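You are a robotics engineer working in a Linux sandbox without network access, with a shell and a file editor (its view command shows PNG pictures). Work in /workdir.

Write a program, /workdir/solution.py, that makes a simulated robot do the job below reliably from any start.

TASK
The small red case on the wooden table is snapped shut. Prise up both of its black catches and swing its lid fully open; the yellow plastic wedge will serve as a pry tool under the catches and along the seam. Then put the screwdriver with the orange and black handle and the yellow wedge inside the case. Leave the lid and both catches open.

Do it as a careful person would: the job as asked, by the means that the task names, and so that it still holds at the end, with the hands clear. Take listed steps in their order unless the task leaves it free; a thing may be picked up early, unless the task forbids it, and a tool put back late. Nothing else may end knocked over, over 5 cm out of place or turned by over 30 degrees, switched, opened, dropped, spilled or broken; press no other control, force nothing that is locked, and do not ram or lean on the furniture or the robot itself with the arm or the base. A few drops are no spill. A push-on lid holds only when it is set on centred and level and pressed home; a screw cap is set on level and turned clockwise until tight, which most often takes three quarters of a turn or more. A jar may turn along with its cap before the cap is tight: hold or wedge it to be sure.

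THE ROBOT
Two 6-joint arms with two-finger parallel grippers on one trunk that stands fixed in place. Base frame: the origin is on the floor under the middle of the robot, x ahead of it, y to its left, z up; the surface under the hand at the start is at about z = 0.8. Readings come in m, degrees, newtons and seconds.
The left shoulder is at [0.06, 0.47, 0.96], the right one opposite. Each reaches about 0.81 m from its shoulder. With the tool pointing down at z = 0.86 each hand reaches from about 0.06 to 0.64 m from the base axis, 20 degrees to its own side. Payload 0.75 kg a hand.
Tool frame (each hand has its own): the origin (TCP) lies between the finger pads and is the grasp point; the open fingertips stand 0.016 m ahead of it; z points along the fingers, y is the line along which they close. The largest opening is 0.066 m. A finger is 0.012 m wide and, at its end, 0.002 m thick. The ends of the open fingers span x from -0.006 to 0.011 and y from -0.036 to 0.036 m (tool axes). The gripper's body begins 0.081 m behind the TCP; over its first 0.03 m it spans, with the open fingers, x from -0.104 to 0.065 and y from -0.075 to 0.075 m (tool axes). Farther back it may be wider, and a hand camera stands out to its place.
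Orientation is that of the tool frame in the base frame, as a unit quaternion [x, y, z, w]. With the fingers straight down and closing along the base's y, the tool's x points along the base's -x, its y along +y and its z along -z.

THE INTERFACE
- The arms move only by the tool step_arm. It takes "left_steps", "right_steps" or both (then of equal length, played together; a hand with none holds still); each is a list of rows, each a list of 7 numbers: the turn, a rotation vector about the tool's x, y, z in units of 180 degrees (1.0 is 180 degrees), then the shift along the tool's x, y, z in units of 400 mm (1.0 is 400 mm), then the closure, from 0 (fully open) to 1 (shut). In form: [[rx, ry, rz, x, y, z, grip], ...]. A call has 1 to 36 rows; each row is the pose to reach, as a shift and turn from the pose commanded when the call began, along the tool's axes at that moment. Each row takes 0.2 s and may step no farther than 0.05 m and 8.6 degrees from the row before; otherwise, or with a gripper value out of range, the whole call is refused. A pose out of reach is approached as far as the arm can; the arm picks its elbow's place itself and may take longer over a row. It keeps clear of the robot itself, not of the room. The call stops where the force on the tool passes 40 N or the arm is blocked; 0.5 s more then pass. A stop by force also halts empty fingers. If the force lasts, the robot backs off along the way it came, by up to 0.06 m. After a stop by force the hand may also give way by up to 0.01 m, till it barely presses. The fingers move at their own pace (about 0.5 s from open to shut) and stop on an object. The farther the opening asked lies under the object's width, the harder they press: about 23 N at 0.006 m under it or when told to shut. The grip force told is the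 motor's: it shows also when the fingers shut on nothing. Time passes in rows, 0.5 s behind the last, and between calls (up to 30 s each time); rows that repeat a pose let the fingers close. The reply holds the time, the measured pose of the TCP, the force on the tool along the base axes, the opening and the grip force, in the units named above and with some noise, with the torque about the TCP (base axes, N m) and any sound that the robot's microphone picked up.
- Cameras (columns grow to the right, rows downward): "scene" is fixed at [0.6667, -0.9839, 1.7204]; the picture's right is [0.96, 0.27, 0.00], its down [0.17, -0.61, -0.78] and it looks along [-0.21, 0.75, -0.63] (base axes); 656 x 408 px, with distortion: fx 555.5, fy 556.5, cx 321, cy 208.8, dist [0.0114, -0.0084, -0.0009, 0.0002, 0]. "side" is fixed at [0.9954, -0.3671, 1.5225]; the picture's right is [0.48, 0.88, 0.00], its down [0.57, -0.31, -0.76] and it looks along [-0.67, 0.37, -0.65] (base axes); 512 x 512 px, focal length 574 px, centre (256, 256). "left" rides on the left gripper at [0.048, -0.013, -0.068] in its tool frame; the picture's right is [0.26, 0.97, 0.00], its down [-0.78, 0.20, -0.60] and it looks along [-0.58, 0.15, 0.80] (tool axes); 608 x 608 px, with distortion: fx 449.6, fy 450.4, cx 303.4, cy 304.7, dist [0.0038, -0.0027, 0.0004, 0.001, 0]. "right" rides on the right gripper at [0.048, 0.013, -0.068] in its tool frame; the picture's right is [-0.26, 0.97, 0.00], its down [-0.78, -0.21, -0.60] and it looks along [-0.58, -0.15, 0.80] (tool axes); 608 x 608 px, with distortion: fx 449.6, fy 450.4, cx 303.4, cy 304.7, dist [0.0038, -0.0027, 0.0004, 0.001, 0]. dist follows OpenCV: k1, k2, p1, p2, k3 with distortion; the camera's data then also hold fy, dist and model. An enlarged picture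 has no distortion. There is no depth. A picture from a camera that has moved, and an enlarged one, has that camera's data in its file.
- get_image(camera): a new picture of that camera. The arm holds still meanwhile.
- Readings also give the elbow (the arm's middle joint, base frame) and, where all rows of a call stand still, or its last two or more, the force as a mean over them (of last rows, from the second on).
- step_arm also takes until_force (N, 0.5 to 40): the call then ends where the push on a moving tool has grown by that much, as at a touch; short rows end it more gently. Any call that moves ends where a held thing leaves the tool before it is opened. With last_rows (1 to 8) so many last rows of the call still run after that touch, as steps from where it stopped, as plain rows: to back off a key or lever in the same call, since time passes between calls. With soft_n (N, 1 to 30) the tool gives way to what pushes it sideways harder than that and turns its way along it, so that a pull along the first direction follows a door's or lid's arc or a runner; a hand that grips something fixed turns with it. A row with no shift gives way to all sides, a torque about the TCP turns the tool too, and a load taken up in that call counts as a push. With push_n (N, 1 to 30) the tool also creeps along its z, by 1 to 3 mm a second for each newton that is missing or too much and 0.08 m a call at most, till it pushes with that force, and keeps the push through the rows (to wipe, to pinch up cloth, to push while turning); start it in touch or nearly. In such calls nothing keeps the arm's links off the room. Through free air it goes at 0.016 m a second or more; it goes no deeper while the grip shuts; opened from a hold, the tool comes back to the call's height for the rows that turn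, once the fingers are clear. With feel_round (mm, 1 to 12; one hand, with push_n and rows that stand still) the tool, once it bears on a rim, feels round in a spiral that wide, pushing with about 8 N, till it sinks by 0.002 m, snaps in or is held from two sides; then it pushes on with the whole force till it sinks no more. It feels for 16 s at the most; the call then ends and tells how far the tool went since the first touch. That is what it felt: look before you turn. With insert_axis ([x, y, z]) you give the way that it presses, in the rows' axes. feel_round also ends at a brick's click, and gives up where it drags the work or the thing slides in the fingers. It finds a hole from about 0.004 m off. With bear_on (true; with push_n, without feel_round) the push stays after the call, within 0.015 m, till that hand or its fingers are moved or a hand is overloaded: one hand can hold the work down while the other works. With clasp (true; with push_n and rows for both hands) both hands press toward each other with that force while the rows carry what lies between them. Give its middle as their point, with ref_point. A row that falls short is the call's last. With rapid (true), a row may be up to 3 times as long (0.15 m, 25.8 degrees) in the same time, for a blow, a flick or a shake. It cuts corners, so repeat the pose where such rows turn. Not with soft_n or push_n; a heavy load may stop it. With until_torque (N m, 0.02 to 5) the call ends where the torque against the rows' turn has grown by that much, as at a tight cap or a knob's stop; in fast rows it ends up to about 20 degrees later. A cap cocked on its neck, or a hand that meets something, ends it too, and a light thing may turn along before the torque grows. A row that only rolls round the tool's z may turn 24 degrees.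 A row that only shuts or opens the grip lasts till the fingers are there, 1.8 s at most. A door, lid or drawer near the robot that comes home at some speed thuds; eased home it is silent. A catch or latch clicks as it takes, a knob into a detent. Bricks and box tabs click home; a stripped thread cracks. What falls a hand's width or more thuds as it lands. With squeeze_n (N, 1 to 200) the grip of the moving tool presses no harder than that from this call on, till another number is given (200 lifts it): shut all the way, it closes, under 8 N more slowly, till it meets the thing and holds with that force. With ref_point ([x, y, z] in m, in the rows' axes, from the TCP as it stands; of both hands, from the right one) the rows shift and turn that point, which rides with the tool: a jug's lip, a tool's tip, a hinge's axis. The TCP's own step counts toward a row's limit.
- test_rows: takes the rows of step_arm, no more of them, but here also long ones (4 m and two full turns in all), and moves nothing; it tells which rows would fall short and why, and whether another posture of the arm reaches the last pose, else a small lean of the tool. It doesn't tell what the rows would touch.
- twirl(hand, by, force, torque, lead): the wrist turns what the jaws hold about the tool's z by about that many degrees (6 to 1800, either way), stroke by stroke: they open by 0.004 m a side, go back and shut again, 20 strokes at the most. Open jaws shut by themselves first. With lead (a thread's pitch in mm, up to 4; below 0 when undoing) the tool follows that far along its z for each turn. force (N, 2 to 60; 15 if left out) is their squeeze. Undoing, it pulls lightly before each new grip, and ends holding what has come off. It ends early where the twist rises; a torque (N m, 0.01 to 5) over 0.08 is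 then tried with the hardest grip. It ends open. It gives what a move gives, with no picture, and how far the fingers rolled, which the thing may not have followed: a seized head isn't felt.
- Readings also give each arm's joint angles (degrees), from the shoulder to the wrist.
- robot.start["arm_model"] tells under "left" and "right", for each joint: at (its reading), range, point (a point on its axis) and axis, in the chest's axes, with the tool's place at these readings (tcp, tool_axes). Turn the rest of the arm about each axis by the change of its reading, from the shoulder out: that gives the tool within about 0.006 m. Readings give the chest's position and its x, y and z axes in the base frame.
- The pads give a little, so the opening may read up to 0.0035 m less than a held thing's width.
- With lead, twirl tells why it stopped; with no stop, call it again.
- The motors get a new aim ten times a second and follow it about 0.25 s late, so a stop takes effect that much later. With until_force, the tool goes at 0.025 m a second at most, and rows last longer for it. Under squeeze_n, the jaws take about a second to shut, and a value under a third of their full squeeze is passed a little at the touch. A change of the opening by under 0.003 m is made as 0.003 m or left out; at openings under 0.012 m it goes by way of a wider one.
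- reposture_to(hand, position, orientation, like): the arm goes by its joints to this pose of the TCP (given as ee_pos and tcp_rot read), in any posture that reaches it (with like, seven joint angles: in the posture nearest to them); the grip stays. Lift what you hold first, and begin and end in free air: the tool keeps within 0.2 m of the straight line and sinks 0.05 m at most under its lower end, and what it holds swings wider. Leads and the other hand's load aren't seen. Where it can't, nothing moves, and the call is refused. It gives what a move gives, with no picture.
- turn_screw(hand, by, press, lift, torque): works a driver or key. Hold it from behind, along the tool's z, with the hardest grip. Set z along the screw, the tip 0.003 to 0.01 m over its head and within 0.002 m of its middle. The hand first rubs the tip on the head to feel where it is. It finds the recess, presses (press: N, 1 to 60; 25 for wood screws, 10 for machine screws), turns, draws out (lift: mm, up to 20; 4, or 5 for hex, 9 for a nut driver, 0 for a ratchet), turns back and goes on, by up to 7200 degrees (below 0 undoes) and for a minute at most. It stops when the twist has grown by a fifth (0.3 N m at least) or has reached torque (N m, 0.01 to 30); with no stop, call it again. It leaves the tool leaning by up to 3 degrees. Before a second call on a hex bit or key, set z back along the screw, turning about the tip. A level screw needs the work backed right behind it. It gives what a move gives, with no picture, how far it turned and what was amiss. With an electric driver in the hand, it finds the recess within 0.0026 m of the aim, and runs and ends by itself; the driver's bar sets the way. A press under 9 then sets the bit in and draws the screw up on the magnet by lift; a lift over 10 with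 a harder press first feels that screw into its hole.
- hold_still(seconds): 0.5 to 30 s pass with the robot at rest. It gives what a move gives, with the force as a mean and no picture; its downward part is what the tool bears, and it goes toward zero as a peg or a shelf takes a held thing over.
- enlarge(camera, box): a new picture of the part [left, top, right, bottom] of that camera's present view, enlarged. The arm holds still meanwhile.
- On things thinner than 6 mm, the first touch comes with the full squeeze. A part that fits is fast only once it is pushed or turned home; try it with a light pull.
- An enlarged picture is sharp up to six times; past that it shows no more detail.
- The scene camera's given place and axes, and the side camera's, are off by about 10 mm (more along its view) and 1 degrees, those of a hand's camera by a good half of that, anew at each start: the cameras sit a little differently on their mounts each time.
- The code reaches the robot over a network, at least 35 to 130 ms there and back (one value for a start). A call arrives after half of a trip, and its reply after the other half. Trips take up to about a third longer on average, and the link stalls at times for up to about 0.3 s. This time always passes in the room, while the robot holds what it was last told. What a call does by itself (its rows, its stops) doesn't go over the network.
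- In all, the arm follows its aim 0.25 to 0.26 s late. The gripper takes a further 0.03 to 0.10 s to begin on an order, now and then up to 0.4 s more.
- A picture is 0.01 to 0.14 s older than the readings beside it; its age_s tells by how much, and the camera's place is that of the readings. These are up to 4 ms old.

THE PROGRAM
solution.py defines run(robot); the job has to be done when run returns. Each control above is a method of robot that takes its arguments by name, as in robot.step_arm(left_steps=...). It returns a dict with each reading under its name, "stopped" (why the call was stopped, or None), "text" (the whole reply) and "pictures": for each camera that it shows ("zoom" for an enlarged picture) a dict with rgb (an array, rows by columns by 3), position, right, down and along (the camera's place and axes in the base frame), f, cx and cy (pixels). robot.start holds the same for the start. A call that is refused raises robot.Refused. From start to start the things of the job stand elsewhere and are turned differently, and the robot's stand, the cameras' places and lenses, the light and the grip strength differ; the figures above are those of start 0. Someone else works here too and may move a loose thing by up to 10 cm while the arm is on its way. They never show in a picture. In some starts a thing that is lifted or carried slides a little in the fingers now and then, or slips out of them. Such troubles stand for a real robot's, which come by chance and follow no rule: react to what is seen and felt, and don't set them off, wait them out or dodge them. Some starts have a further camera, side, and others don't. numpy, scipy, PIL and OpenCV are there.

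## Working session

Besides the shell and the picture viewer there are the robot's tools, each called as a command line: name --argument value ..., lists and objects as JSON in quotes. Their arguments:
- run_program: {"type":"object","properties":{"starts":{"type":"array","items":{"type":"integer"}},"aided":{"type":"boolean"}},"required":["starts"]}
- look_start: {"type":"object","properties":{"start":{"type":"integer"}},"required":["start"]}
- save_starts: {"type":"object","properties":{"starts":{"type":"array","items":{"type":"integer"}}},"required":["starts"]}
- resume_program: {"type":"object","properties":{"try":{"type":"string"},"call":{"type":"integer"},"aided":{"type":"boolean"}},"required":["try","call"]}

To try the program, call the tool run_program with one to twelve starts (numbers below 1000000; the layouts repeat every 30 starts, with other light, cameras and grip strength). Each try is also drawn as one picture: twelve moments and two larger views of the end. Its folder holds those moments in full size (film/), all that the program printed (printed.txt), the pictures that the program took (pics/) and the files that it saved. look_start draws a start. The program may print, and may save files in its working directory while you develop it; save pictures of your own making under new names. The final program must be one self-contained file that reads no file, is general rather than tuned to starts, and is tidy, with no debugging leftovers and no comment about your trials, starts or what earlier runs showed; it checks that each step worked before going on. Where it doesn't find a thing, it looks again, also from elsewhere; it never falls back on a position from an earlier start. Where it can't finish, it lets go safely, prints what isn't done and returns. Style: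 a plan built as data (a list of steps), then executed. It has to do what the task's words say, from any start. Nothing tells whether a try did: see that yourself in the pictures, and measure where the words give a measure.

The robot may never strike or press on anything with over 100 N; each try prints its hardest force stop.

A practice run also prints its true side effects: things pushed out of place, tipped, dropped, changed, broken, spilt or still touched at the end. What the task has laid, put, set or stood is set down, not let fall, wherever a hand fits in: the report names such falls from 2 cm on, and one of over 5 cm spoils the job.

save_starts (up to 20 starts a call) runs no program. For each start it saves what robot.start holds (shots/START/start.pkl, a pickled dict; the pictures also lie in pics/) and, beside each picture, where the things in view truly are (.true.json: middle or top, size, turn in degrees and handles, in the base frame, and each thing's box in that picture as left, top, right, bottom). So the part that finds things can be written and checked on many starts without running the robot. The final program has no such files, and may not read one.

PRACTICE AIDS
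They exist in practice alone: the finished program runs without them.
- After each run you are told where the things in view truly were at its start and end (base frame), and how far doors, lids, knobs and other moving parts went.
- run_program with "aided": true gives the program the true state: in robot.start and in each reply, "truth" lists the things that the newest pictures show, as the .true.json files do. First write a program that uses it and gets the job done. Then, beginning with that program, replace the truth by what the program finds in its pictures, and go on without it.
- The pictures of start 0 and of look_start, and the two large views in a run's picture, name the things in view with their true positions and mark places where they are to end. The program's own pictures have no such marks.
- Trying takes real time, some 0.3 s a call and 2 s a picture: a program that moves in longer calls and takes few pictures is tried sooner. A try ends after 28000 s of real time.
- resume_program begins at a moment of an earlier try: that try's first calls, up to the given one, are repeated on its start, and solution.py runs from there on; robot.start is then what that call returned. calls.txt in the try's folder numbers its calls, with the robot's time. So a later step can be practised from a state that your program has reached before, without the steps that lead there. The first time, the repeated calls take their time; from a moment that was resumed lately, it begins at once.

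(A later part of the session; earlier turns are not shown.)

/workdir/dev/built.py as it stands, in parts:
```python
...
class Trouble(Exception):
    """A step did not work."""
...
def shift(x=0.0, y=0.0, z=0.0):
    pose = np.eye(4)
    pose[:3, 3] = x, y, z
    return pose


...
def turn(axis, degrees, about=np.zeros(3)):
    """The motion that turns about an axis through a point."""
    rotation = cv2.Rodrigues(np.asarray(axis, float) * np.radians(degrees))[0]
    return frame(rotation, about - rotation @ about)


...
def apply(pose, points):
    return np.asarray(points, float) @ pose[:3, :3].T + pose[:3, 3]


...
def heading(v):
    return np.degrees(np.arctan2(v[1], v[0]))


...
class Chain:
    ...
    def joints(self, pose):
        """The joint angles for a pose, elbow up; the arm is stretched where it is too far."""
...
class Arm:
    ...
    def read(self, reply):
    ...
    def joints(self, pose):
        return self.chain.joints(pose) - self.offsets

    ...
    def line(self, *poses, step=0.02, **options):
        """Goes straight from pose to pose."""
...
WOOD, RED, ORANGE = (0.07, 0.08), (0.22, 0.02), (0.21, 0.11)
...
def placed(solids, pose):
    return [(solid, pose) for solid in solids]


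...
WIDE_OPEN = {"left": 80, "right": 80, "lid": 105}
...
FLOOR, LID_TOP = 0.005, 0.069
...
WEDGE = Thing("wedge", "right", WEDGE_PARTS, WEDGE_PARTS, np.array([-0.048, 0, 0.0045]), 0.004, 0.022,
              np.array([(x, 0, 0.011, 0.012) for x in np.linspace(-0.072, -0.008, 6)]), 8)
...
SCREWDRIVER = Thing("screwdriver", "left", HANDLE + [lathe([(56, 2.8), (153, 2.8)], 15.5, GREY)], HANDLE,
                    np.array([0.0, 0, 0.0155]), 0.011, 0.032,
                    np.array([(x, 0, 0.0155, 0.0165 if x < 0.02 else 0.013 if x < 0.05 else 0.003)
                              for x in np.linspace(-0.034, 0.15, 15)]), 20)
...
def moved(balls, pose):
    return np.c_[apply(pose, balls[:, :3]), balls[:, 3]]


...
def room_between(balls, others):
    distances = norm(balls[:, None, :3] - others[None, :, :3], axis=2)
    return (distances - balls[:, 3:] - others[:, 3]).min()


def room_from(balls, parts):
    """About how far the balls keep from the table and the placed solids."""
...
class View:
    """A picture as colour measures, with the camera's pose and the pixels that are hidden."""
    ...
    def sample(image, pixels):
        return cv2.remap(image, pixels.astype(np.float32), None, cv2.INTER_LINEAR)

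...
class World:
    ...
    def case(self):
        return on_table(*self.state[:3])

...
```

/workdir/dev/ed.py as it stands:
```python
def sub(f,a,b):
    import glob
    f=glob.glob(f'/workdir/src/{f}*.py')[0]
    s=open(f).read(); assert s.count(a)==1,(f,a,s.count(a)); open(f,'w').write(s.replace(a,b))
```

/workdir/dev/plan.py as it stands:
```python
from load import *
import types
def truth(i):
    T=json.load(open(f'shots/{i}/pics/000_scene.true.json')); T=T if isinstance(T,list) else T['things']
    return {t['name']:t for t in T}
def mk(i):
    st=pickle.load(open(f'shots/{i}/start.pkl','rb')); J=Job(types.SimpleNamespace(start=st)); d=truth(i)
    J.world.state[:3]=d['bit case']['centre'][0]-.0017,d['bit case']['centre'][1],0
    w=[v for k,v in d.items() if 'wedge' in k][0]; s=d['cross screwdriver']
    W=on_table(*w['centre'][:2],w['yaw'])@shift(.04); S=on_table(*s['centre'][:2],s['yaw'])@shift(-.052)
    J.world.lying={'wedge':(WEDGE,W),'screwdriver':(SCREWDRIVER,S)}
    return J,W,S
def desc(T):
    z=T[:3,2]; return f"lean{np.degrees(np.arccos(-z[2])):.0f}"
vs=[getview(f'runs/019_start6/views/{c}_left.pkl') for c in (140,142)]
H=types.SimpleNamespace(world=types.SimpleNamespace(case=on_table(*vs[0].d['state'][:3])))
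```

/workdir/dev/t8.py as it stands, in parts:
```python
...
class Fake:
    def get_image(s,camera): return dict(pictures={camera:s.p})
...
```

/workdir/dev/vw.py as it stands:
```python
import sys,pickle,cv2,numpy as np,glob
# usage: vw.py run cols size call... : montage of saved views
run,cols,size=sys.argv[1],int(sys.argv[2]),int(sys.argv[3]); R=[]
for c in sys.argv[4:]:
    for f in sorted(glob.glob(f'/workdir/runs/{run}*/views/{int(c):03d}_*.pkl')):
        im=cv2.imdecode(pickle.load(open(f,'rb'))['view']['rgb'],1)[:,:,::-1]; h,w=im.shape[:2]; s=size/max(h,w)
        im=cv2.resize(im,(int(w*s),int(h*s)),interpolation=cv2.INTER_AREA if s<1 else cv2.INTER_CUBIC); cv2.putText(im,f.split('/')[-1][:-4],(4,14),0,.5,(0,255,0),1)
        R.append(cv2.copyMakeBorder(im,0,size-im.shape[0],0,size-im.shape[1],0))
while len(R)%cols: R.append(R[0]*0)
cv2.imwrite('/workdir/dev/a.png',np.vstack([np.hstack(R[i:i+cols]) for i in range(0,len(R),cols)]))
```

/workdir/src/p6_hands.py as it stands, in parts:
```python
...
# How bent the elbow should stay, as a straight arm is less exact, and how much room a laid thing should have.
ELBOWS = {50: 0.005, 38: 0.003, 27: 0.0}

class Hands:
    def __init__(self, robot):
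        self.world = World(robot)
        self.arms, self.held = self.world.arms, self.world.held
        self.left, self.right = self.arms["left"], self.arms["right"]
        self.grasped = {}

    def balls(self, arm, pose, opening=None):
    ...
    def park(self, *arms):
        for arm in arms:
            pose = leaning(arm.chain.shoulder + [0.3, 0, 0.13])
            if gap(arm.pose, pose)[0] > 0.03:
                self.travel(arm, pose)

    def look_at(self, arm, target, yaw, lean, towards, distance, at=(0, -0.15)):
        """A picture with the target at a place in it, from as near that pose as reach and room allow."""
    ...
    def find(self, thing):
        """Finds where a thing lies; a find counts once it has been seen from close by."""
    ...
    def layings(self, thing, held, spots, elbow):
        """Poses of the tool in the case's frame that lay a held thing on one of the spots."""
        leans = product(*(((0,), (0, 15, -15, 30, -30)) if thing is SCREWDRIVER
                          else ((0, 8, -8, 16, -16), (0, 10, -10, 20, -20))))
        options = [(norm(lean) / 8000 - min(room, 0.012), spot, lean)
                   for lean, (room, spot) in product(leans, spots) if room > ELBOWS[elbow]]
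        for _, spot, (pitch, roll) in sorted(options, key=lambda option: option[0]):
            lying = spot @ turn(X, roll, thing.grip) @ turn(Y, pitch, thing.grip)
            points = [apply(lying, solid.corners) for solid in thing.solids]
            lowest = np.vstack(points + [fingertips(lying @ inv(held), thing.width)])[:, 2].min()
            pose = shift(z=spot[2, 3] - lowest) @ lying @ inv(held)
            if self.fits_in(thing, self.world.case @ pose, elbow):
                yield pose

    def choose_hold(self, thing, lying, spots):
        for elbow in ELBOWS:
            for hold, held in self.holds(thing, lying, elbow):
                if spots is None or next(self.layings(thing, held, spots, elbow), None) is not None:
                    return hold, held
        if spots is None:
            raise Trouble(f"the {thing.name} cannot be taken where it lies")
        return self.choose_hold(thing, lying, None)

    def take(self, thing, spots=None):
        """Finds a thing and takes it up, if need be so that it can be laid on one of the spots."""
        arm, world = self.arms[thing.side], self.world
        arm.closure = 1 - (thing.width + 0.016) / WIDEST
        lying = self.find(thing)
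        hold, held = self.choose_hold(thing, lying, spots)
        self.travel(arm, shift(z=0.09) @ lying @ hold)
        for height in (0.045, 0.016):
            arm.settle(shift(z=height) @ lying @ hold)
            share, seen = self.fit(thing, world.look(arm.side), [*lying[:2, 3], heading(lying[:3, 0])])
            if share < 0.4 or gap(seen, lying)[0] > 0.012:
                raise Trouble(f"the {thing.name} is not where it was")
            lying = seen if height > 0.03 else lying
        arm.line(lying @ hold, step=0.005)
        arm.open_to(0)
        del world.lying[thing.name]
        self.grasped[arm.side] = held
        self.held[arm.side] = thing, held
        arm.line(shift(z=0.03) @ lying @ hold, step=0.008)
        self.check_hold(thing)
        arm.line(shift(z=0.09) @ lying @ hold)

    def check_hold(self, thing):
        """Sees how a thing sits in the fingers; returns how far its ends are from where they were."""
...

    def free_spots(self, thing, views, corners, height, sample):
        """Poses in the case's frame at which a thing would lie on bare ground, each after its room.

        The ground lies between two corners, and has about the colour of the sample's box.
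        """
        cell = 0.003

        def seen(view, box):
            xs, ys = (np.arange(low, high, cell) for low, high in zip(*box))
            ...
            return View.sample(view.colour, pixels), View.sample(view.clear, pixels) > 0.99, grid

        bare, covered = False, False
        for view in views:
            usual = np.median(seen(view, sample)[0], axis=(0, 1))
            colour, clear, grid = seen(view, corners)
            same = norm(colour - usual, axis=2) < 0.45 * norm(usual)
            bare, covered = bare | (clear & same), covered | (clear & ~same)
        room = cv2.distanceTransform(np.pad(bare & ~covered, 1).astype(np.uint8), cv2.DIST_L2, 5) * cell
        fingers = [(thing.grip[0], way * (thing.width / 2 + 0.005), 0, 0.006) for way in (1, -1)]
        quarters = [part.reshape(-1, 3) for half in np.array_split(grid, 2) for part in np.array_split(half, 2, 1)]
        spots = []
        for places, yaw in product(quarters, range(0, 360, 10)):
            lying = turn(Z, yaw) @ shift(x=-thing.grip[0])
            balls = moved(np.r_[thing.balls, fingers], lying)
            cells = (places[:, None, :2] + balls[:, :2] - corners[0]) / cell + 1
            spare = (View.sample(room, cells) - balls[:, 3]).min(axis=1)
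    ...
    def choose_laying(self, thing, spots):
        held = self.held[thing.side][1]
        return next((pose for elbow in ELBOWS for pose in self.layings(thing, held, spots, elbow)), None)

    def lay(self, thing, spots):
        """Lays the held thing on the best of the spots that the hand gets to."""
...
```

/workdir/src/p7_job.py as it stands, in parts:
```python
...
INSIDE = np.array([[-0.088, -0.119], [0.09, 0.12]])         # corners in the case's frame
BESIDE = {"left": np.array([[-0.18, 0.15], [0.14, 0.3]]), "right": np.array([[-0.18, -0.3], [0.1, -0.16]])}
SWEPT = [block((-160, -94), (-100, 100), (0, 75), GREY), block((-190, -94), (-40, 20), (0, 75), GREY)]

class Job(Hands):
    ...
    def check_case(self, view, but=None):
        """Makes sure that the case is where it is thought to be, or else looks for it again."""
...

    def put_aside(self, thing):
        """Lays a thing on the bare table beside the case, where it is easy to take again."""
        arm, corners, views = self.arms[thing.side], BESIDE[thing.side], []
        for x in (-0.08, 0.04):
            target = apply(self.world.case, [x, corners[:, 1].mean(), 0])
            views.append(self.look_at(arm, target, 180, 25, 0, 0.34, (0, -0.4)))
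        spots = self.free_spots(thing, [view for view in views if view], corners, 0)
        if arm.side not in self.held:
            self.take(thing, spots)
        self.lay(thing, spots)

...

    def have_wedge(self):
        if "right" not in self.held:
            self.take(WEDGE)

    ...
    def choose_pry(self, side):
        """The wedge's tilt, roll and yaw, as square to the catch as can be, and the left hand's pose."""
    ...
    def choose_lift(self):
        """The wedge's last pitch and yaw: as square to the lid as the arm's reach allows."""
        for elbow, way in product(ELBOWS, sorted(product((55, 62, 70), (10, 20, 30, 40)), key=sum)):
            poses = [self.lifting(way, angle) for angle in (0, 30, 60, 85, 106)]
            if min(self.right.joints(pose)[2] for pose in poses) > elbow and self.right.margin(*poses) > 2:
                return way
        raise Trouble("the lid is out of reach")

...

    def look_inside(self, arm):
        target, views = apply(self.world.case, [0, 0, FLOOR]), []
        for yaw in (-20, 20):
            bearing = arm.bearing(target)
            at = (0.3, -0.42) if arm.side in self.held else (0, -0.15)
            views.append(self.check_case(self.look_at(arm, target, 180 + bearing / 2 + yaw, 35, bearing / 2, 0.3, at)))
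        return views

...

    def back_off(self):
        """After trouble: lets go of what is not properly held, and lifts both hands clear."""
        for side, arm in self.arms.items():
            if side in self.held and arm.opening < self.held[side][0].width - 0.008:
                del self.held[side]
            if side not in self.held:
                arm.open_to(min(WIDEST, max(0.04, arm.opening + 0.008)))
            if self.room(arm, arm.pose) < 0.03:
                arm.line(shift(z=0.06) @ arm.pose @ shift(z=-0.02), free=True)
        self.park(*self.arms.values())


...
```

```bash
cd /workdir; python - <<'E'
import sys; sys.path.insert(0,'dev')
from ed import sub
s=open('src/p6_hands.py').read()
a=s.index('    def free_spots'); b=s.index('        room = cv2.distanceTransform')
s=s[:a]+'''    def free_spots(self, thing, views, corners, height):
        """Pairs of room and pose, in the case's frame, for a thing on bare ground between two corners."""
        cell, bare, covered = 0.003, False, False
        xs, ys = (np.arange(low, high, cell) for low, high in zip(*corners))
        grid = np.stack(np.meshgrid(xs, ys, [height]), axis=-1)[:, :, 0]
        for view in views:
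            pixels = view.pixels(apply(self.world.case, grid))
            colour, clear = View.sample(view.colour, pixels), View.sample(view.clear, pixels) > 0.99
            usual = np.median(np.r_[colour[clear & (norm(colour, axis=2) > 0.05)], [WOOD]], axis=0)
            same = norm(colour - usual, axis=2) < 0.45 * norm(usual)
            bare, covered = bare | (clear & same), covered | (clear & ~same)
'''+s[b:]
open('src/p6_hands.py','w').write(s)
sub('p6','''        if spots is None:
            raise Trouble(f"the {thing.name} cannot be taken where it lies")
        return self.choose_hold(thing, lying, None)
''','''        if spots is None:
            raise Trouble(f"the {thing.name} cannot be taken where it lies")
        return None, None
''')
sub('p6','''        """Finds a thing and takes it up, if need be so that it can be laid on one of the spots."""
''','''        """Finds a thing and takes it up; given spots, only if it can then be laid on one of them."""
''')
sub('p6','''        hold, held = self.choose_hold(thing, lying, spots)
''','''        hold, held = self.choose_hold(thing, lying, spots)
        if hold is None:
            return False
''')
sub('p6','''        self.grasped[arm.side] = held
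''','''        self.came_from.setdefault(thing.name, lying)
        self.grasped[arm.side] = held
''')
sub('p6','''        arm.line(shift(z=0.09) @ lying @ hold)
''','''        arm.line(shift(z=0.09) @ lying @ hold)
        return True
''')
sub('p6','''        self.grasped = {}
''','''        self.grasped = {}                                   # hand: its thing's pose in it when taken
        self.came_from = {}                                 # name: where the thing was first taken
''')
s=open('src/p6_hands.py').read().rstrip('\n')+'''

    def put_back(self, thing):
        spot = inv(self.world.case) @ self.came_from[thing.name]
        self.lay(thing, [(0.01, spot @ turn(Z, yaw, thing.grip)) for yaw in (0, 15, -15)])


'''
open('src/p6_hands.py','w').write(s)
s=open('src/p7_job.py').read()
a=s.index('    def put_aside'); b=s.index('    def have_wedge')
s=s[:a]+'''    def move_screwdriver(self):
        """Lays the screwdriver on the bare table beside the case, where it is easy to take again."""
        if "left" not in self.held:
            views = [self.look_at(self.left, apply(self.world.case, [x, 0.2, 0]), 180, 25, 0, 0.34, (0, -0.3))
                     for x in (-0.08, 0.04)]
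            self.spots = self.free_spots(SCREWDRIVER, [view for view in views if view], BESIDE, 0)
            if not self.take(SCREWDRIVER, self.spots):
                raise Trouble("there is no room for the screwdriver beside the case")
        self.lay(SCREWDRIVER, self.spots)
        self.came_from[SCREWDRIVER.name] = self.world.lying[SCREWDRIVER.name][1]

    def clear_way(self):
        """Moves the screwdriver if it lies where the catches or the wedge will go."""
        def in_the_way():
            balls = moved(SCREWDRIVER.balls, shift(z=0.02) @ self.find(SCREWDRIVER))
            return room_from(balls, placed(SWEPT, self.world.case)) < 0.002

        if "left" in self.held or in_the_way():
            self.move_screwdriver()
            if in_the_way():
                raise Trouble("the screwdriver is in the way of the catches")
        self.park(self.left)

'''+s[b:]
a=s.index('    def look_inside'); b=s.index('    def back_off')
s=s[:a]+'''    def look_inside(self):
        self.park(self.right)
        target = apply(self.world.case, [0, 0, FLOOR])
        return [self.check_case(self.look_at(self.left, target, yaw, lean, towards, 0.28))
                for yaw, lean, towards in ((180, 35, 0), (150, 40, -30))]

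    def is_inside(self, thing):
        balls = moved(thing.balls, inv(self.world.case) @ self.find(thing))
        return (balls[:, :2] > INSIDE[0]).all() and (balls[:, :2] < INSIDE[1]).all()

    def put_inside(self, thing):
        arm = self.arms[thing.side]
        if "left" not in self.held:
            self.spots = self.free_spots(thing, self.look_inside(), INSIDE, FLOOR)
        spots = self.spots
        self.park(self.left if arm is self.right else self.right)
        if arm.side in self.held:
            self.check_hold(thing)
        elif not self.take(thing, spots) and thing is SCREWDRIVER:
            self.move_screwdriver()
            self.spots = spots
            self.take(thing, spots)
        if arm.side not in self.held:
            raise Trouble(f"the {thing.name} cannot be brought into the case")
        self.lay(thing, spots)
        if not self.is_inside(thing):
            raise Trouble(f"the {thing.name} is not inside")
        self.park(arm)

'''+s[b:]
s=s.replace('''BESIDE = {"left": np.array([[-0.18, 0.15], [0.14, 0.3]]), "right": np.array([[-0.18, -0.3], [0.1, -0.16]])}
''','''BESIDE = np.array([[-0.18, 0.15], [0.14, 0.3]])
''')
open('src/p7_job.py','w').write(s)
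E
cat > dev/t18.py <<'E'
from plan import *
import sys
SP={th.name:Hands.free_spots(H,th,vs,INSIDE,FLOOR) for th in (SCREWDRIVER,WEDGE)}
def p(T): return (round(T[0,3]*1000),round(T[1,3]*1000),round(heading(T[:3,0])))
for i in range(20):
    J,W,S=mk(i); out=[i]; t=time.time(); w=J.world
    try:
        hold,held=J.choose_hold(WEDGE,W,None); out+=['W',desc(W@hold),round(J.right.joints(W@hold)[2])]
        del w.lying['wedge']; J.held['right']=WEDGE,held
        for side in ('right','left'):
            way,h=J.choose_pry(side); out+=[way]
        out+=[J.choose_lift()]
        w.angles.update(WIDE_OPEN)
        hold,held=J.choose_hold(SCREWDRIVER,S,SP['screwdriver'])
        if hold is not None:
            out+=['S',desc(S@hold),round(J.left.joints(S@hold)[2])]
            del w.lying['screwdriver']; J.held['left']=SCREWDRIVER,held
            pose=J.choose_laying(SCREWDRIVER,SP['screwdriver']); T=pose@held
            out+=[p(T),desc(pose),round(J.left.joints(w.case@pose)[2])]
            w.lying['screwdriver']=SCREWDRIVER,w.case@T
            sp=[(r,s) for r,s in SP['wedge'] if room_between(moved(WEDGE.balls,s),moved(SCREWDRIVER.balls,T))>.005]
            pose=J.choose_laying(WEDGE,sp); out+=['W',p(pose@J.held['right'][1]@shift(-.048)),desc(pose),round(J.right.joints(w.case@pose)[2])]
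    except (Trouble,StopIteration) as e: out+=['!!',e]
    print(*out,f'{time.time()-t:.1f}s')
E
python dev/t18.py
cat > solution.py <<'E'
import sys; sys.path.insert(0,'/workdir/dev')
import harness
def run(robot): harness.run(robot)
E
```

```text
0 W lean0 96 (25, 0, 0) (25, 25, 0) (62, 20) S lean10 48 (-34, 70, -110) lean10 54 W (24, -80, 20) lean16 61 1.9s
1 W lean0 101 (25, 0, 0) (25, 20, 0) (62, 10) S lean14 95 (61, 59, -80) lean22 59 W (0, -87, -177) lean19 62 0.7s
2 W lean10 59 (25, 10, 0) (30, 45, 0) (62, 30) S lean10 96 (61, 59, -80) lean31 67 W (0, -89, 23) lean28 57 0.9s
3 W lean0 111 (25, 0, 0) (25, 5, 0) (55, 10) S lean20 101 (61, 59, -80) lean36 61 W (0, -87, -179) lean13 71 1.1s
4 W lean0 113 (25, 0, 0) (25, 25, 0) (55, 10) S lean36 143 (57, 59, -80) lean45 58 W (-43, 74, -120) lean8 65 13.0s
5 W lean0 76 (25, 0, 0) (25, 35, 0) (70, 20) S lean10 83 (57, 59, -80) lean25 65 W (0, -89, 23) lean19 58 0.6s
6 W lean0 110 (25, 0, 0) (25, 25, 0) (70, 10) S lean10 130 (57, 59, -80) lean18 58 W (0, -87, -177) lean19 59 0.7s
7 W lean0 115 (25, 0, 0) (25, 10, 0) (55, 10) S lean10 113 (57, 59, -80) lean18 62 W (0, -87, -179) lean13 71 0.6s
8 W lean0 100 (25, 0, 0) (25, 25, 0) (70, 10) S lean10 96 (57, 59, -80) lean18 58 W (0, -87, -177) lean19 58 0.7s
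9 W lean0 77 (25, 0, 0) (25, 15, 0) (55, 10) S lean14 96 (57, 59, -80) lean27 62 W (0, -87, -179) lean13 63 0.7s
10 W lean0 83 (25, 0, 0) (25, 35, 0) (70, 20) S lean10 80 (57, 59, -80) lean25 65 W (0, -89, 23) lean19 58 0.6s
11 W lean0 108 (25, 0, 0) (25, 40, 0) (70, 30) S lean10 65 (61, 59, -80) lean31 61 W (-24, -89, 33) lean19 60 0.8s
12 W lean0 111 (25, 0, 0) (25, 30, 0) (62, 20) S lean10 93 (57, 59, -80) lean25 58 W (54, -67, 103) lean21 60 0.7s
13 W lean4 60 (25, 0, 0) (25, 30, 0) (70, 10) S lean20 80 (61, 59, -80) lean36 61 W (0, -87, 3) lean17 60 0.9s
14 W lean0 78 (25, 0, 0) (25, 30, 0) (62, 20) S lean10 120 (57, 59, -80) lean25 57 W (54, -67, 103) lean21 61 0.6s
15 W lean0 119 (25, 0, 0) (25, 20, 0) (62, 10) S lean10 74 (61, 59, -80) lean31 67 W (0, -87, -177) lean19 63 0.7s
16 W lean4 68 (25, 0, 0) (25, 25, 0) (70, 20) S lean28 46 (-34, 70, -110) lean28 47 W (24, -76, 27) lean17 60 1.3s
17 W lean0 72 (25, 0, 0) (25, 25, 0) (62, 20) S lean14 94 (57, 59, -80) lean27 68 W (54, -52, -77) lean21 57 0.8s
18 W lean0 123 (25, 0, 0) (25, 25, 0) (70, 20) S lean20 108 (61, 59, -80) lean36 59 W (0, -90, -167) lean19 59 1.1s
19 W lean0 121 (25, 0, 0) (25, 0, 0) (55, 10) S lean10 78 (61, 59, -80) lean31 57 W (-28, 76, -140) lean8 58 0.5s
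```

```bash
cd /workdir; python - <<'E'
import sys; sys.path.insert(0,'dev')
from ed import sub
sub('p6','27: 0.0}','27: 0.002}')
sub('p6','''        options = [(norm(lean) / 8000 - min(room, 0.012), spot, lean)
                   for lean, (room, spot) in product(leans, spots) if room > ELBOWS[elbow]]
''','''        shoulder = apply(inv(self.world.case), self.arms[thing.side].chain.shoulder)
        options = [(norm(lean) / 8000 - min(room, 0.012) + norm(spot[:3, 3] - shoulder) / 80, spot, lean)
                   for lean, (room, spot) in product(leans, spots) if room > ELBOWS[elbow]]
''')
E
```

```text
(no output)
```

run_program --starts '[6,1]' --aided true

```text
start 6: the program ran to its end; ended at 0 s after 1 calls; force stops 0; side effects: none; picture: runs/020_start6/film.png
truly, at the start (base frame, m): bit case left catch middle [0.37, 0.086, 0.852], turned to -0.0 degrees (shut 0.0, open 80.0); bit case right catch middle [0.37, -0.069, 0.852], turned to -0.0 degrees (shut 0.0, open 80.0); bit case lid middle [0.47, 0.008, 0.856], turned to -0.0 degrees (shut 0.0, open 105.0); cross screwdriver middle [0.327, 0.207, 0.815], turned -16.0 degrees; tile wedge middle [0.327, -0.179, 0.807], turned 116.0 degrees; bit case middle [0.47, 0.008, 0.821], turned -90.0 degrees
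truly, at the end (base frame, m): bit case left catch middle [0.37, 0.086, 0.852], turned to -0.0 degrees (shut 0.0, open 80.0); bit case right catch middle [0.37, -0.069, 0.852], turned to -0.0 degrees (shut 0.0, open 80.0); bit case lid middle [0.47, 0.008, 0.856], turned to -0.0 degrees (shut 0.0, open 105.0); cross screwdriver middle [0.327, 0.207, 0.815], turned -16.0 degrees; tile wedge middle [0.327, -0.179, 0.807], turned 116.0 degrees; bit case middle [0.47, 0.008, 0.821], turned -90.0 degrees
truly, parts that move: bit case left catch turns from 0 (shut) to 80 (open) degrees: -0 at the start, -0 to -0 on the way, -0 at the end; bit case right catch turns from 0 (shut) to 80 (open) degrees: -0 at the start, -0 to -0 on the way, -0 at the end; bit case lid turns from 0 (shut) to 105 (open) degrees: -0 at the start, -0 to -0 on the way, -0 at the end
^^^^^
  File "scipy/spatial/transform/_rotation.pyx", line 1012, in scipy.spatial.transform._rotation.Rotation.from_quat
  File "scipy/spatial/transform/_rotation.pyx", line 850, in scipy.spatial.transform._rotation.Rotation.__init__
ValueError: Expected `quat` to have shape (4,) or (N, 4), got ().

start 1: the program ran to its end; ended at 0 s after 1 calls; force stops 0; side effects: none; picture: runs/020_start1/film.png
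truly, at the start (base frame, m): bit case left catch middle [0.37, 0.074, 0.852], turned to -0.0 degrees (shut 0.0, open 80.0); bit case right catch middle [0.37, -0.081, 0.852], turned to -0.0 degrees (shut 0.0, open 80.0); bit case lid middle [0.47, -0.004, 0.856], turned to -0.0 degrees (shut 0.0, open 105.0); cross screwdriver middle [0.333, 0.174, 0.815], turned 86.0 degrees; tile wedge middle [0.38, -0.203, 0.807], turned -136.0 degrees; bit case middle [0.47, -0.004, 0.821], turned -90.0 degrees
truly, at the end (base frame, m): bit case left catch middle [0.37, 0.074, 0.852], turned to -0.0 degrees (shut 0.0, open 80.0); bit case right catch middle [0.37, -0.081, 0.852], turned to -0.0 degrees (shut 0.0, open 80.0); bit case lid middle [0.47, -0.004, 0.856], turned to -0.0 degrees (shut 0.0, open 105.0); cross screwdriver middle [0.333, 0.174, 0.815], turned 86.0 degrees; tile wedge middle [0.38, -0.203, 0.807], turned -136.0 degrees; bit case middle [0.47, -0.004, 0.821], turned -90.0 degrees
truly, parts that move: bit case left catch turns from 0 (shut) to 80 (open) degrees: -0 at the start, -0 to -0 on the way, -0 at the end; bit case right catch turns from 0 (shut) to 80 (open) degrees: -0 at the start, -0 to -0 on the way, -0 at the end; bit case lid turns from 0 (shut) to 105 (open) degrees: -0 at the start, -0 to -0 on the way, -0 at the end
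^^^^^
  File "scipy/spatial/transform/_rotation.pyx", line 1012, in scipy.spatial.transform._rotation.Rotation.from_quat
  File "scipy/spatial/transform/_rotation.pyx", line 850, in scipy.spatial.transform._rotation.Rotation.__init__
ValueError: Expected `quat` to have shape (4,) or (N, 4), got ().
```

```bash
cd /workdir; cat runs/020_start6/out.txt | tail -20; grep -n "def look" -A16 dev/src_019/p5*.py; grep -n "def read" -A14 dev/src_019/p2*.py; cat runs/019_start6/calls.txt | tail -5
```

```text
== step 0 find the case at call 0, t 0 real 0s
Traceback (most recent call last):
  File "/workdir/dev/harness.py", line 103, in run
    try: step[1](job,*step[2:]); break
         ~~~~~~~^^^^^^^^^^^^^^^
  File "/workdir/runs/020_start6/built.py", line 1067, in survey
    views = [world.look(camera) for camera in world.slots]
             ~~~~~~~~~~^^^^^^^^
  File "/workdir/dev/harness.py", line 63, in look
    v=olook(self,camera,*a,**k); w=copy.copy(v); w.colour=w.light=None; w.clear=v.clear.astype(np.uint8); w.rgb=cv2.imencode('.png',v.rgb)[1]
  File "/workdir/runs/020_start6/built.py", line 718, in look
    arm.read(reply)
    ~~~~~~~~^^^^^^^
  File "/workdir/runs/020_start6/built.py", line 183, in read
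    pose = frame(Rotation.from_quat(reading("tcp_rot")).as_matrix(), reading("ee_pos"))
                 ~~~~~~~~~~~~~~~~~~^^^^^^^^^^^^^^^^^^^^
  File "scipy/spatial/transform/_rotation.pyx", line 1012, in scipy.spatial.transform._rotation.Rotation.from_quat
  File "scipy/spatial/transform/_rotation.pyx", line 850, in scipy.spatial.transform._rotation.Rotation.__init__
ValueError: Expected `quat` to have shape (4,) or (N, 4), got ().
47:    def look(self, camera, hide_held=True):
48-        reply = self.robot.get_image(camera=camera)
49-        view = View(reply["pictures"][camera], camera)
50-        view.pose = self.camera_pose(view, self.state)
51-        for side, arm in self.arms.items():
52-            if side == camera:
53-                unsure = np.sqrt(np.diag(self.doubt)[self.slots[camera][9:]].mean())
54-                tool = view.pose @ inv(self.mount(camera))
55-                view.hide_fingers(tool, arm.opening, int(12 + 6000 * unsure))
56-                if side in self.held and hide_held:
57-                    view.hide(placed(self.held[side][0], tool @ self.held[side][1]), 14)
58-            else:
59-                view.hide_balls(arm.balls(arm.pose, arm.opening))
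60-        return view
61-
62-    def search_case(self, views):
63-        score, place = search(views, BASE[:1], 0.055, range(-40, 41, 10), cell=0.005, rim=0.03)
74:    def read(self, reply):
75:        def reading(name):
76-            return reply.get(f"{self.side}_{name}")
77-
78-        pose = frame(Rotation.from_quat(reading("tcp_rot")).as_matrix(), reading("ee_pos"))
79-        self.q = self.chain.joints(pose)
80-        steady = None if reply.get("stopped") else reading("mean force")
81-        self.force = np.array(steady or reading("wrist_force"))
82-        self.opening = reading("opening")
83-        _, axes, points = self.chain.place(self.q)
84-        self.effort = -np.cross(axes, points[4] - points) @ self.force - axes @ reading("moment")
85-
86-    def start_over(self, reply):
87-        self.read(reply)
88-        self.aim = self.chain.pose(self.likely_aim())
89-
156 309.9 s step_arm
157 312.0 s step_arm
158 312.1 s get_image
159 320.0 s step_arm
160 322.8 s step_arm
```

```bash
cd /workdir; python - <<'E'
import sys; sys.path.insert(0,'dev')
from ed import sub
sub('p5','''        reply = self.robot.get_image(camera=camera)
        view = View(reply["pictures"][camera], camera)
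''','''        view = View(self.robot.get_image(camera=camera)["pictures"][camera], camera)
''')
sub('p5','''            arm.read(reply)
''','')
E
```

```text
(no output)
```

run_program --starts '[6,1]' --aided true

```text
start 6: the program ran to its end; ended at 247 s after 103 calls; force stops 0; side effects: wedge is still touched; picture: runs/021_start6/film.png
truly, at the start (base frame, m): bit case left catch middle [0.37, 0.086, 0.852], turned to -0.0 degrees (shut 0.0, open 80.0); bit case right catch middle [0.37, -0.069, 0.852], turned to -0.0 degrees (shut 0.0, open 80.0); bit case lid middle [0.47, 0.008, 0.856], turned to -0.0 degrees (shut 0.0, open 105.0); cross screwdriver middle [0.327, 0.207, 0.815], turned -16.0 degrees; tile wedge middle [0.327, -0.179, 0.807], turned 116.0 degrees; bit case middle [0.47, 0.008, 0.821], turned -90.0 degrees
truly, at the end (base frame, m): bit case left catch middle [0.37, 0.086, 0.852], turned to -0.0 degrees (shut 0.0, open 80.0); bit case right catch middle [0.34, -0.069, 0.828], turned to 80.0 degrees (shut 0.0, open 80.0); bit case lid middle [0.47, 0.008, 0.856], turned to -0.0 degrees (shut 0.0, open 105.0); cross screwdriver middle [0.327, 0.207, 0.815], turned -16.0 degrees; tile wedge middle [0.369, -0.471, 1.081], turned -180.0 degrees; hammer middle [0.33, -0.442, 0.816], turned -90.0 degrees; cotton rag middle [0.59, -0.499, 0.801], its own corners [[0.474, -0.384, 0.801], [0.471, -0.617, 0.801], [0.709, -0.615, 0.801], [0.708, -0.381, 0.801]], 99% lying open
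truly, parts that move: bit case left catch turns from 0 (shut) to 80 (open) degrees: -0 at the start, -0 to -0 on the way, -0 at the end; bit case right catch turns from 0 (shut) to 80 (open) degrees: -0 at the start, -0 to 80 on the way, 80 at the end; bit case lid turns from 0 (shut) to 105 (open) degrees: -0 at the start, -0 to -0 on the way, -0 at the end
!! step 6 call 84: the case is not where it was
!! step 6 call 92: the case is not where it was
!! step 6 call 100: the case is not where it was
GAVE UP at prise up the left catch

start 1: the program ran to its end; ended at 144 s after 69 calls; force stops 0; side effects: cabinet screwdriver is still touched; picture: runs/021_start1/film.png
truly, at the start (base frame, m): bit case left catch middle [0.37, 0.074, 0.852], turned to -0.0 degrees (shut 0.0, open 80.0); bit case right catch middle [0.37, -0.081, 0.852], turned to -0.0 degrees (shut 0.0, open 80.0); bit case lid middle [0.47, -0.004, 0.856], turned to -0.0 degrees (shut 0.0, open 105.0); cross screwdriver middle [0.333, 0.174, 0.815], turned 86.0 degrees; tile wedge middle [0.38, -0.203, 0.807], turned -136.0 degrees; bit case middle [0.47, -0.004, 0.821], turned -90.0 degrees
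truly, at the end (base frame, m): bit case left catch middle [0.37, 0.074, 0.852], turned to -0.0 degrees (shut 0.0, open 80.0); bit case right catch middle [0.37, -0.081, 0.852], turned to -0.0 degrees (shut 0.0, open 80.0); bit case lid middle [0.47, -0.004, 0.856], turned to -0.0 degrees (shut 0.0, open 105.0); cross screwdriver middle [0.415, 0.468, 1.081], turned 0.0 degrees; tile wedge middle [0.38, -0.203, 0.807], turned -136.0 degrees; hammer middle [0.33, -0.454, 0.816], turned -90.0 degrees; cotton rag middle [0.59, -0.499, 0.801], its own corners [[0.473, -0.384, 0.801], [0.471, -0.617, 0.801], [0.709, -0.615, 0.801], [0.707, -0.381, 0.801]], 99% lying open
truly, parts that move: bit case left catch turns from 0 (shut) to 80 (open) degrees: -0 at the start, -0 to -0 on the way, -0 at the end; bit case right catch turns from 0 (shut) to 80 (open) degrees: -0 at the start, -0 to -0 on the way, -0 at the end; bit case lid turns from 0 (shut) to 105 (open) degrees: -0 at the start, -0 to -0 on the way, -0 at the end
!! step 3 call 57: the screwdriver sits badly in the fingers
!! step 3 call 62: the screwdriver sits badly in the fingers
!! step 3 call 67: the screwdriver sits badly in the fingers
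GAVE UP at clear the way of the catches
```

```bash
cd /workdir; sed -n '/== step 3/,/!! step 6 call 92/p' runs/021_start6/out.txt | cut -c1-200; python dev/vw.py 021_start6 3 500 50 81 83 82 84 79
```

```text
== step 3 clear the way of the catches at call 32, t 85 real 134s
    search ['scene', 'side'] 3 0.57 [  0.267   0.223 348.   ]
  [36] t96 l n22 to [0.334 0.24  0.986] err [ 0.1  0.  -3.5] dq [-0.1  0.3  0.3  0.1 -0.4  0.2] F [ 2. -1.  6.] op66.1 L0 R0 lid0 case[0.47, 0.008] -90.0 
    search ['left'] 3 0.73 [  0.27    0.223 348.   ]
    fit#17 fit left@37 found 94 share 0.80 x [  0.274   0.223 344.595]
    fit#18 fit left@37 found 45 share 0.33 x [  0.274   0.222 521.275]
  [39] t107 l n22 to [0.36 0.47 1.09] err [-0.7  0.1  0.9] dq [ 0.  -0.2  0.  -0.1  0.1 -0.1] F [ 0. -1. -7.] op66.1 L0 R0 lid0 case[0.47, 0.008] -90.0 
== step 4 take the wedge at call 39, t 107 real 165s
    search ['scene', 'side'] 1 0.8 [  0.345  -0.212 300.   ]
  [42] t114 r n13 to [ 0.342 -0.26   0.968] err [-0.2  0.2 -2.4] dq [-0.1  0.2  0.2  0.3 -0.3 -0.2] F [-0. -0.  5.] op38.0 L0 R0 lid0 case[0.47, 0.008] -90.0 
    search ['right'] 1 0.81 [  0.345  -0.212 300.   ]
    fit#19 fit right@43 found 110 share 1.00 x [  0.344  -0.216 295.866]
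    fit#20 fit right@43 found 83 share 0.75 x [  0.309  -0.144 475.22 ]
  [44] t122 r n29 to [ 0.323 -0.173  0.906] err [ 0.4 -0.2 -0.2] dq [ 0.1 -0.1  0.1 -0.3 -0.2  0.1] F [-7. -8.  1.] op38.0 L0 R0 lid0 case[0.47, 0.008] -90.0 
  [45] t124 r n4 to [ 0.323 -0.173  0.861] err [-0.3  1.1 -0.1] dq [ 0.1  0.2 -0.3  0.2  0.2 -0.3] F [1. 2. 6.] op38.0 L0 R0 lid0 case[0.47, 0.008] -90.0 
    fit#21 fit right@46 found 106 share 1.00 x [  0.344  -0.216 -64.05 ]
  [47] t126 r n3 to [ 0.323 -0.172  0.832] err [ 0.2 -0.4  0.3] dq [-0.1 -0.1  0.   0.1  0.1 -0.3] F [1. 2. 6.] op38.0 L0 R0 lid0 case[0.47, 0.008] -90.0 
    fit#22 fit right@48 found 110 share 1.00 x [  0.344  -0.216 -64.081]
  [49] t128 r n4 to [ 0.323 -0.172  0.816] err [1.1 0.6 1. ] dq [ 0.  -0.1 -0.1 -0.3 -0.1  0.6] F [3. 2. 7.] op38.0 L0 R0 lid0 case[0.47, 0.008] -90.0 
  [51] t131 r n4 to [ 0.323 -0.172  0.846] err [-0.4 -0.7 -1.4] dq [ 0.1  0.2  0.  -0.3  0.1  0.6] F [ -1.  -0. -10.] op21.1 L0 R0 lid0 case[0.47, 0.008] -90.0 
    fit#23 check_hold right@52 found 68 share 1.00 x [-0.001 -0.    -0.001 -0.617  0.469]
  [53] t134 r n4 to [ 0.323 -0.172  0.906] err [-0.2  0.2 -0.5] dq [ 0.1  0.2 -0.2 -0.1  0.3  0.5] F [ -0.   0. -10.] op21.1 L0 R0 lid0 case[0.47, 0.008] -90.0 
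== step 5 prise up the right catch at call 53, t 134 real 207s
  [54] t141 r n31 to [ 0.283 -0.052  1.034] err [1.  0.5 0.3] dq [-0.   0.2 -0.3 -0.2  0.2  0.6] F [ 1.  2. -6.] op21.1 L0 R0 lid0 case[0.47, 0.008] -90.0 
    fit#24 sight_case right@55 found 40 share 0.85 x [-0.002  0.003 -0.002  0.    -0.001  0.   ]
    learn innov [0.6 0.  0.7] [-0.1  0.2 -0.1] chi 1 case [ 0.469  0.008 -0.095]
    angle right 0.0 L0 R0 lid0 case[0.47, 0.008] -90.0 | 69 54 50 43 39 33 30 16 8 6 5 4 0 10 10 8 8 7 7 6 5 5 4 4 4 4 4 4 4 4 4 4 4
    fit#26 check_hold right@56 found 62 share 1.00 x [-0.001 -0.    -0.002 -0.996  0.629]
  [57] t145 r n7 to [ 0.445 -0.07   0.929] err [0.9 0.2 1.2] dq [-0.   0.  -0.3 -0.   0.2  0. ] F [-13. -17.  -3.] op21.1 L0 R0 lid0 case[0.47, 0.008] -90.0 
  [58] t150 l n18 to [ 0.502 -0.002  0.933] err [ 2. -1.  2.] dq [ 0.1  0.1 -0.5 -0.4 -0.2  0.3] F [-18.  16.  -2.] op66.1 L0 R0 lid0 case[0.47, 0.008] -90.0 
  [59] t152 l n4 to [ 0.502 -0.022  0.898] err [0.9 0.4 3.5] dq [-0.  -0.5  0.5 -0.  -0.6 -0. ] F [-17.  15.   1.] op66.1 L0 R0 lid0 case[0.47, 0.008] -90.0 
  [60] t153 l n1 to [ 0.502 -0.022  0.898] err [ 0.4 -1.1  2.4] dq [ 0.  -0.1 -0.2  0.1 -0.1 -0.1] F [-14.  13.   1.] op66.1 L0 R0 lid0 case[0.47, 0.008] -90.0 
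  [61] t155 l n4 to [ 0.502 -0.022  0.881] err [-1.  -1.2  1.4] dq [ 0.   0.  -0.2  0.5  0.2 -0.8] F [ 4. -4.  5.] op66.1 L0 R0 lid0 case[0.47, 0.008] -90.0 
  [62] t156 l press [  3.    2.7 -21. ] off [ 0.4  1.  -0.8] FL [-10.   1.  18.] FR [-5. -9.  0.] op65.9 L0 R0 lid0 case[0.47, 0.008] -90.0 
    fit#27 sight_case right@63 found 56 share 0.95 x [ 0.003  0.004  0.001 -0.    -0.     0.   ]
    learn innov [ 0.2 -0.7  0.6] [0.2 0.2 0.1] chi 1 case [ 0.468  0.008 -0.1  ]
    fit#28 check_hold right@64 found 65 share 0.97 x [-0.001 -0.    -0.002 -1.042  0.759]
  [65] t159 r n2 to [ 0.433 -0.07   0.911] err [-0.1 -1.1 -1.9] dq [-0.   0.   0.4 -0.2 -0.2  0.2] F [14. 18. -2.] op20.9 L0 R0 lid0 case[0.47, 0.008] -90.0 
  [66] t161 r n6 to [ 0.415 -0.07   0.906] err [ 2.1 -0.  -3.8] dq [-0.1  0.5  0.  -0.4 -0.5  0.4] F [17. 21. -4.] op20.9 L0 R0.1 lid0 case[0.47, 0.008] -90.0 
  [67] t162 r press [-5.6  0.  -2.1] off [-0.3 -0.3  0.1] FL [-7.  1. 19.] FR [13.  8. -2.] op20.9 L0 R0.2 lid0 case[0.47, 0.008] -90.0 
  [68] t164 r press [-8.5  0.  -3.1] off [-0.5 -0.3 -0. ] FL [-8.  2. 19.] FR [17. 12.  2.] op20.9 L0 R0.2 lid0 case[0.47, 0.008] -90.0 
  [69] t166 r press [-11.3   0.   -4.1] off [-0.8 -0.4 -0. ] FL [-8. -0. 20.] FR [22. 15.  5.] op20.9 L0 R0.3 lid0 case[0.47, 0.008] -90.0 
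  [70] t167 l press [  4.1   3.7 -21. ] off [ 0.2  1.  -0.8] FL [-12.   3.  18.] FR [21. 14.  4.] op65.9 L0 R0.6 lid0 case[0.47, 0.008] -90.0 
  [71] t169 r press [-14.1   0.   -5.1] off [-2.  -0.4 -0. ] FL [-11.   3.  18.] FR [15.  3.  2.] op20.9 L0 R1.5 lid0 case[0.47, 0.008] -90.0 
  [72] t170 l press [  5.2   4.7 -21. ] off [ 0.3  1.1 -0.9] FL [-6. -3. 18.] FR [4. 4. 1.] op65.9 L0 R18.8 lid0 case[0.47, 0.008] -90.0 
  [73] t172 r press [-16.9   0.   -6.2] off [-24.6  11.5  -5.5] FL [-4. -3. 20.] FR [2. 2. 4.] op20.9 L0 R24.9 lid0 case[0.47, 0.008] -90.0 
  [74] t178 r n19 to [ 0.345 -0.07   0.876] err [0.6 0.5 4.2] dq [ 0.  -0.4  0.  -0.2  0.1 -0.3] F [2. 2. 8.] op20.9 L0 R80.0 lid0 case[0.47, 0.008] -90.0 
  [75] t180 r n5 to [ 0.364 -0.07   0.946] err [-0.9 -0.2 -2. ] dq [ 0.1  0.2  0.2 -0.2  0.1  0.1] F [ 0. -0. -9.] op20.9 L0 R80.0 lid0 case[0.47, 0.008] -90.0 
  [76] t182 l press [-0.  -0.  -0.1] off [ 1.   0.9 -0.7] FL [13. -9.  0.] FR [-1.  1. -9.] op66.1 L0 R80.0 lid0 case[0.47, 0.008] -90.0 
  [77] t184 l n5 to [0.501 0.007 0.943] err [ 0.5 -1.8 -3.6] dq [ 0.1  0.8 -0.9 -0.1  0.4  0.1] F [ 20. -17.  -2.] op66.1 L0 R80.0 lid0 case[0.47, 0.008] -90.0 
  [78] t189 l n18 to [0.36 0.47 1.09] err [1.7 1.7 1.9] dq [-0.3  0.1 -0.5 -0.1  0.  -0.8] F [13. -1.  5.] op66.1 L0 R80.0 lid0 case[0.47, 0.008] -90.0 
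  [79] t191 r n4 to [ 0.283 -0.052  1.033] err [ 0.4 -1.9 -2.2] dq [-0.1 -0.   0.4 -0.1  0.  -0.1] F [ 4. 11. -2.] op20.9 L0 R80.0 lid0 case[0.47, 0.008] -90.0 
    fit#29 sight_case right@80 found 42 share 0.88 x [-0.002  0.002 -0.003 -0.    -0.001  0.   ]
    learn innov [-0.2 -0.1  0.6] [-0.1  0.1 -0.2] chi 0 case [ 0.468  0.008 -0.106]
    angle right 70.0 L0 R80.0 lid0 case[0.47, 0.008] -90.0 | 4 3 3 3 7 5 18 18 14 9 9 10 32 43 41 39 38 39 41 40 41 40 43 44 45 55 58 60 61 60 53 52 50
== step 6 prise up the left catch at call 80, t 191 real 330s
  [81] t195 r n8 to [0.287 0.096 1.035] err [0.1 1.  0.4] dq [-0.   0.2 -0.5  0.1  0.2 -0.2] F [ -6. -27.  -9.] op20.9 L0 R80.0 lid0 case[0.47, 0.008] -90.0 
    fit#31 sight_case right@82 found 35 share 0.80 x [-0.002  0.    -0.001 -0.     0.    -0.   ]
    fit#32 sight_case scene@83 found 255 share 0.91 x [ 0.004 -0.002 -0.003  0.001  0.003 -0.002]
    learn innov [-0.4 -0.3 -1.4] [ 0.2 -0.1 -0.2] chi 0 case [0.468 0.007 0.087]
    fit#33 sight_case side@84 found 256 share 0.90 x [ 0.001 -0.     0.003  0.002  0.001 -0.001]
    learn innov [ 1.   0.1 -0.7] [ 0.1 -0.   0.2] chi 0 case [ 0.468  0.008 -0.005]
!! step 6 call 84: the case is not where it was ['open_catch:1201', 'look_at_catch:1195', 'check_case:1091']
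  [87] t206 r n19 to [ 0.36 -0.47  1.09] err [0.7 2.1 0. ] dq [ 0.4 -0.   0.   0.  -0.2  0. ] F [14.  1.  5.] op20.9 L0 R80.0 lid0 case[0.47, 0.008] -90.0 
  [89] t215 r n19 to [0.287 0.095 1.035] err [1.9 1.2 1.9] dq [-0.3  0.2 -0.7  0.4  0.  -0.4] F [ -6. -24.  -7.] op20.9 L0 R80.0 lid0 case[0.47, 0.008] -90.0 
    fit#34 sight_case right@90 found 35 share 0.80 x [-0.002  0.    -0.001 -0.001  0.    -0.   ]
    fit#35 sight_case scene@91 found 255 share 0.91 x [ 0.003 -0.    -0.001  0.     0.003 -0.001]
    learn innov [-0.2 -0.2 -0.3] [ 0.2 -0.  -0. ] chi 0 case [0.468 0.007 0.035]
    fit#36 sight_case side@92 found 258 share 0.91 x [ 0.001 -0.001  0.002  0.001  0.001 -0.   ]
    learn innov [ 0.5  0.  -0.3] [ 0.1 -0.   0.1] chi 0 case [ 0.468  0.008 -0.009]
!! step 6 call 92: the case is not where it was ['open_catch:1201', 'look_at_catch:1195', 'check_case:1091']
```

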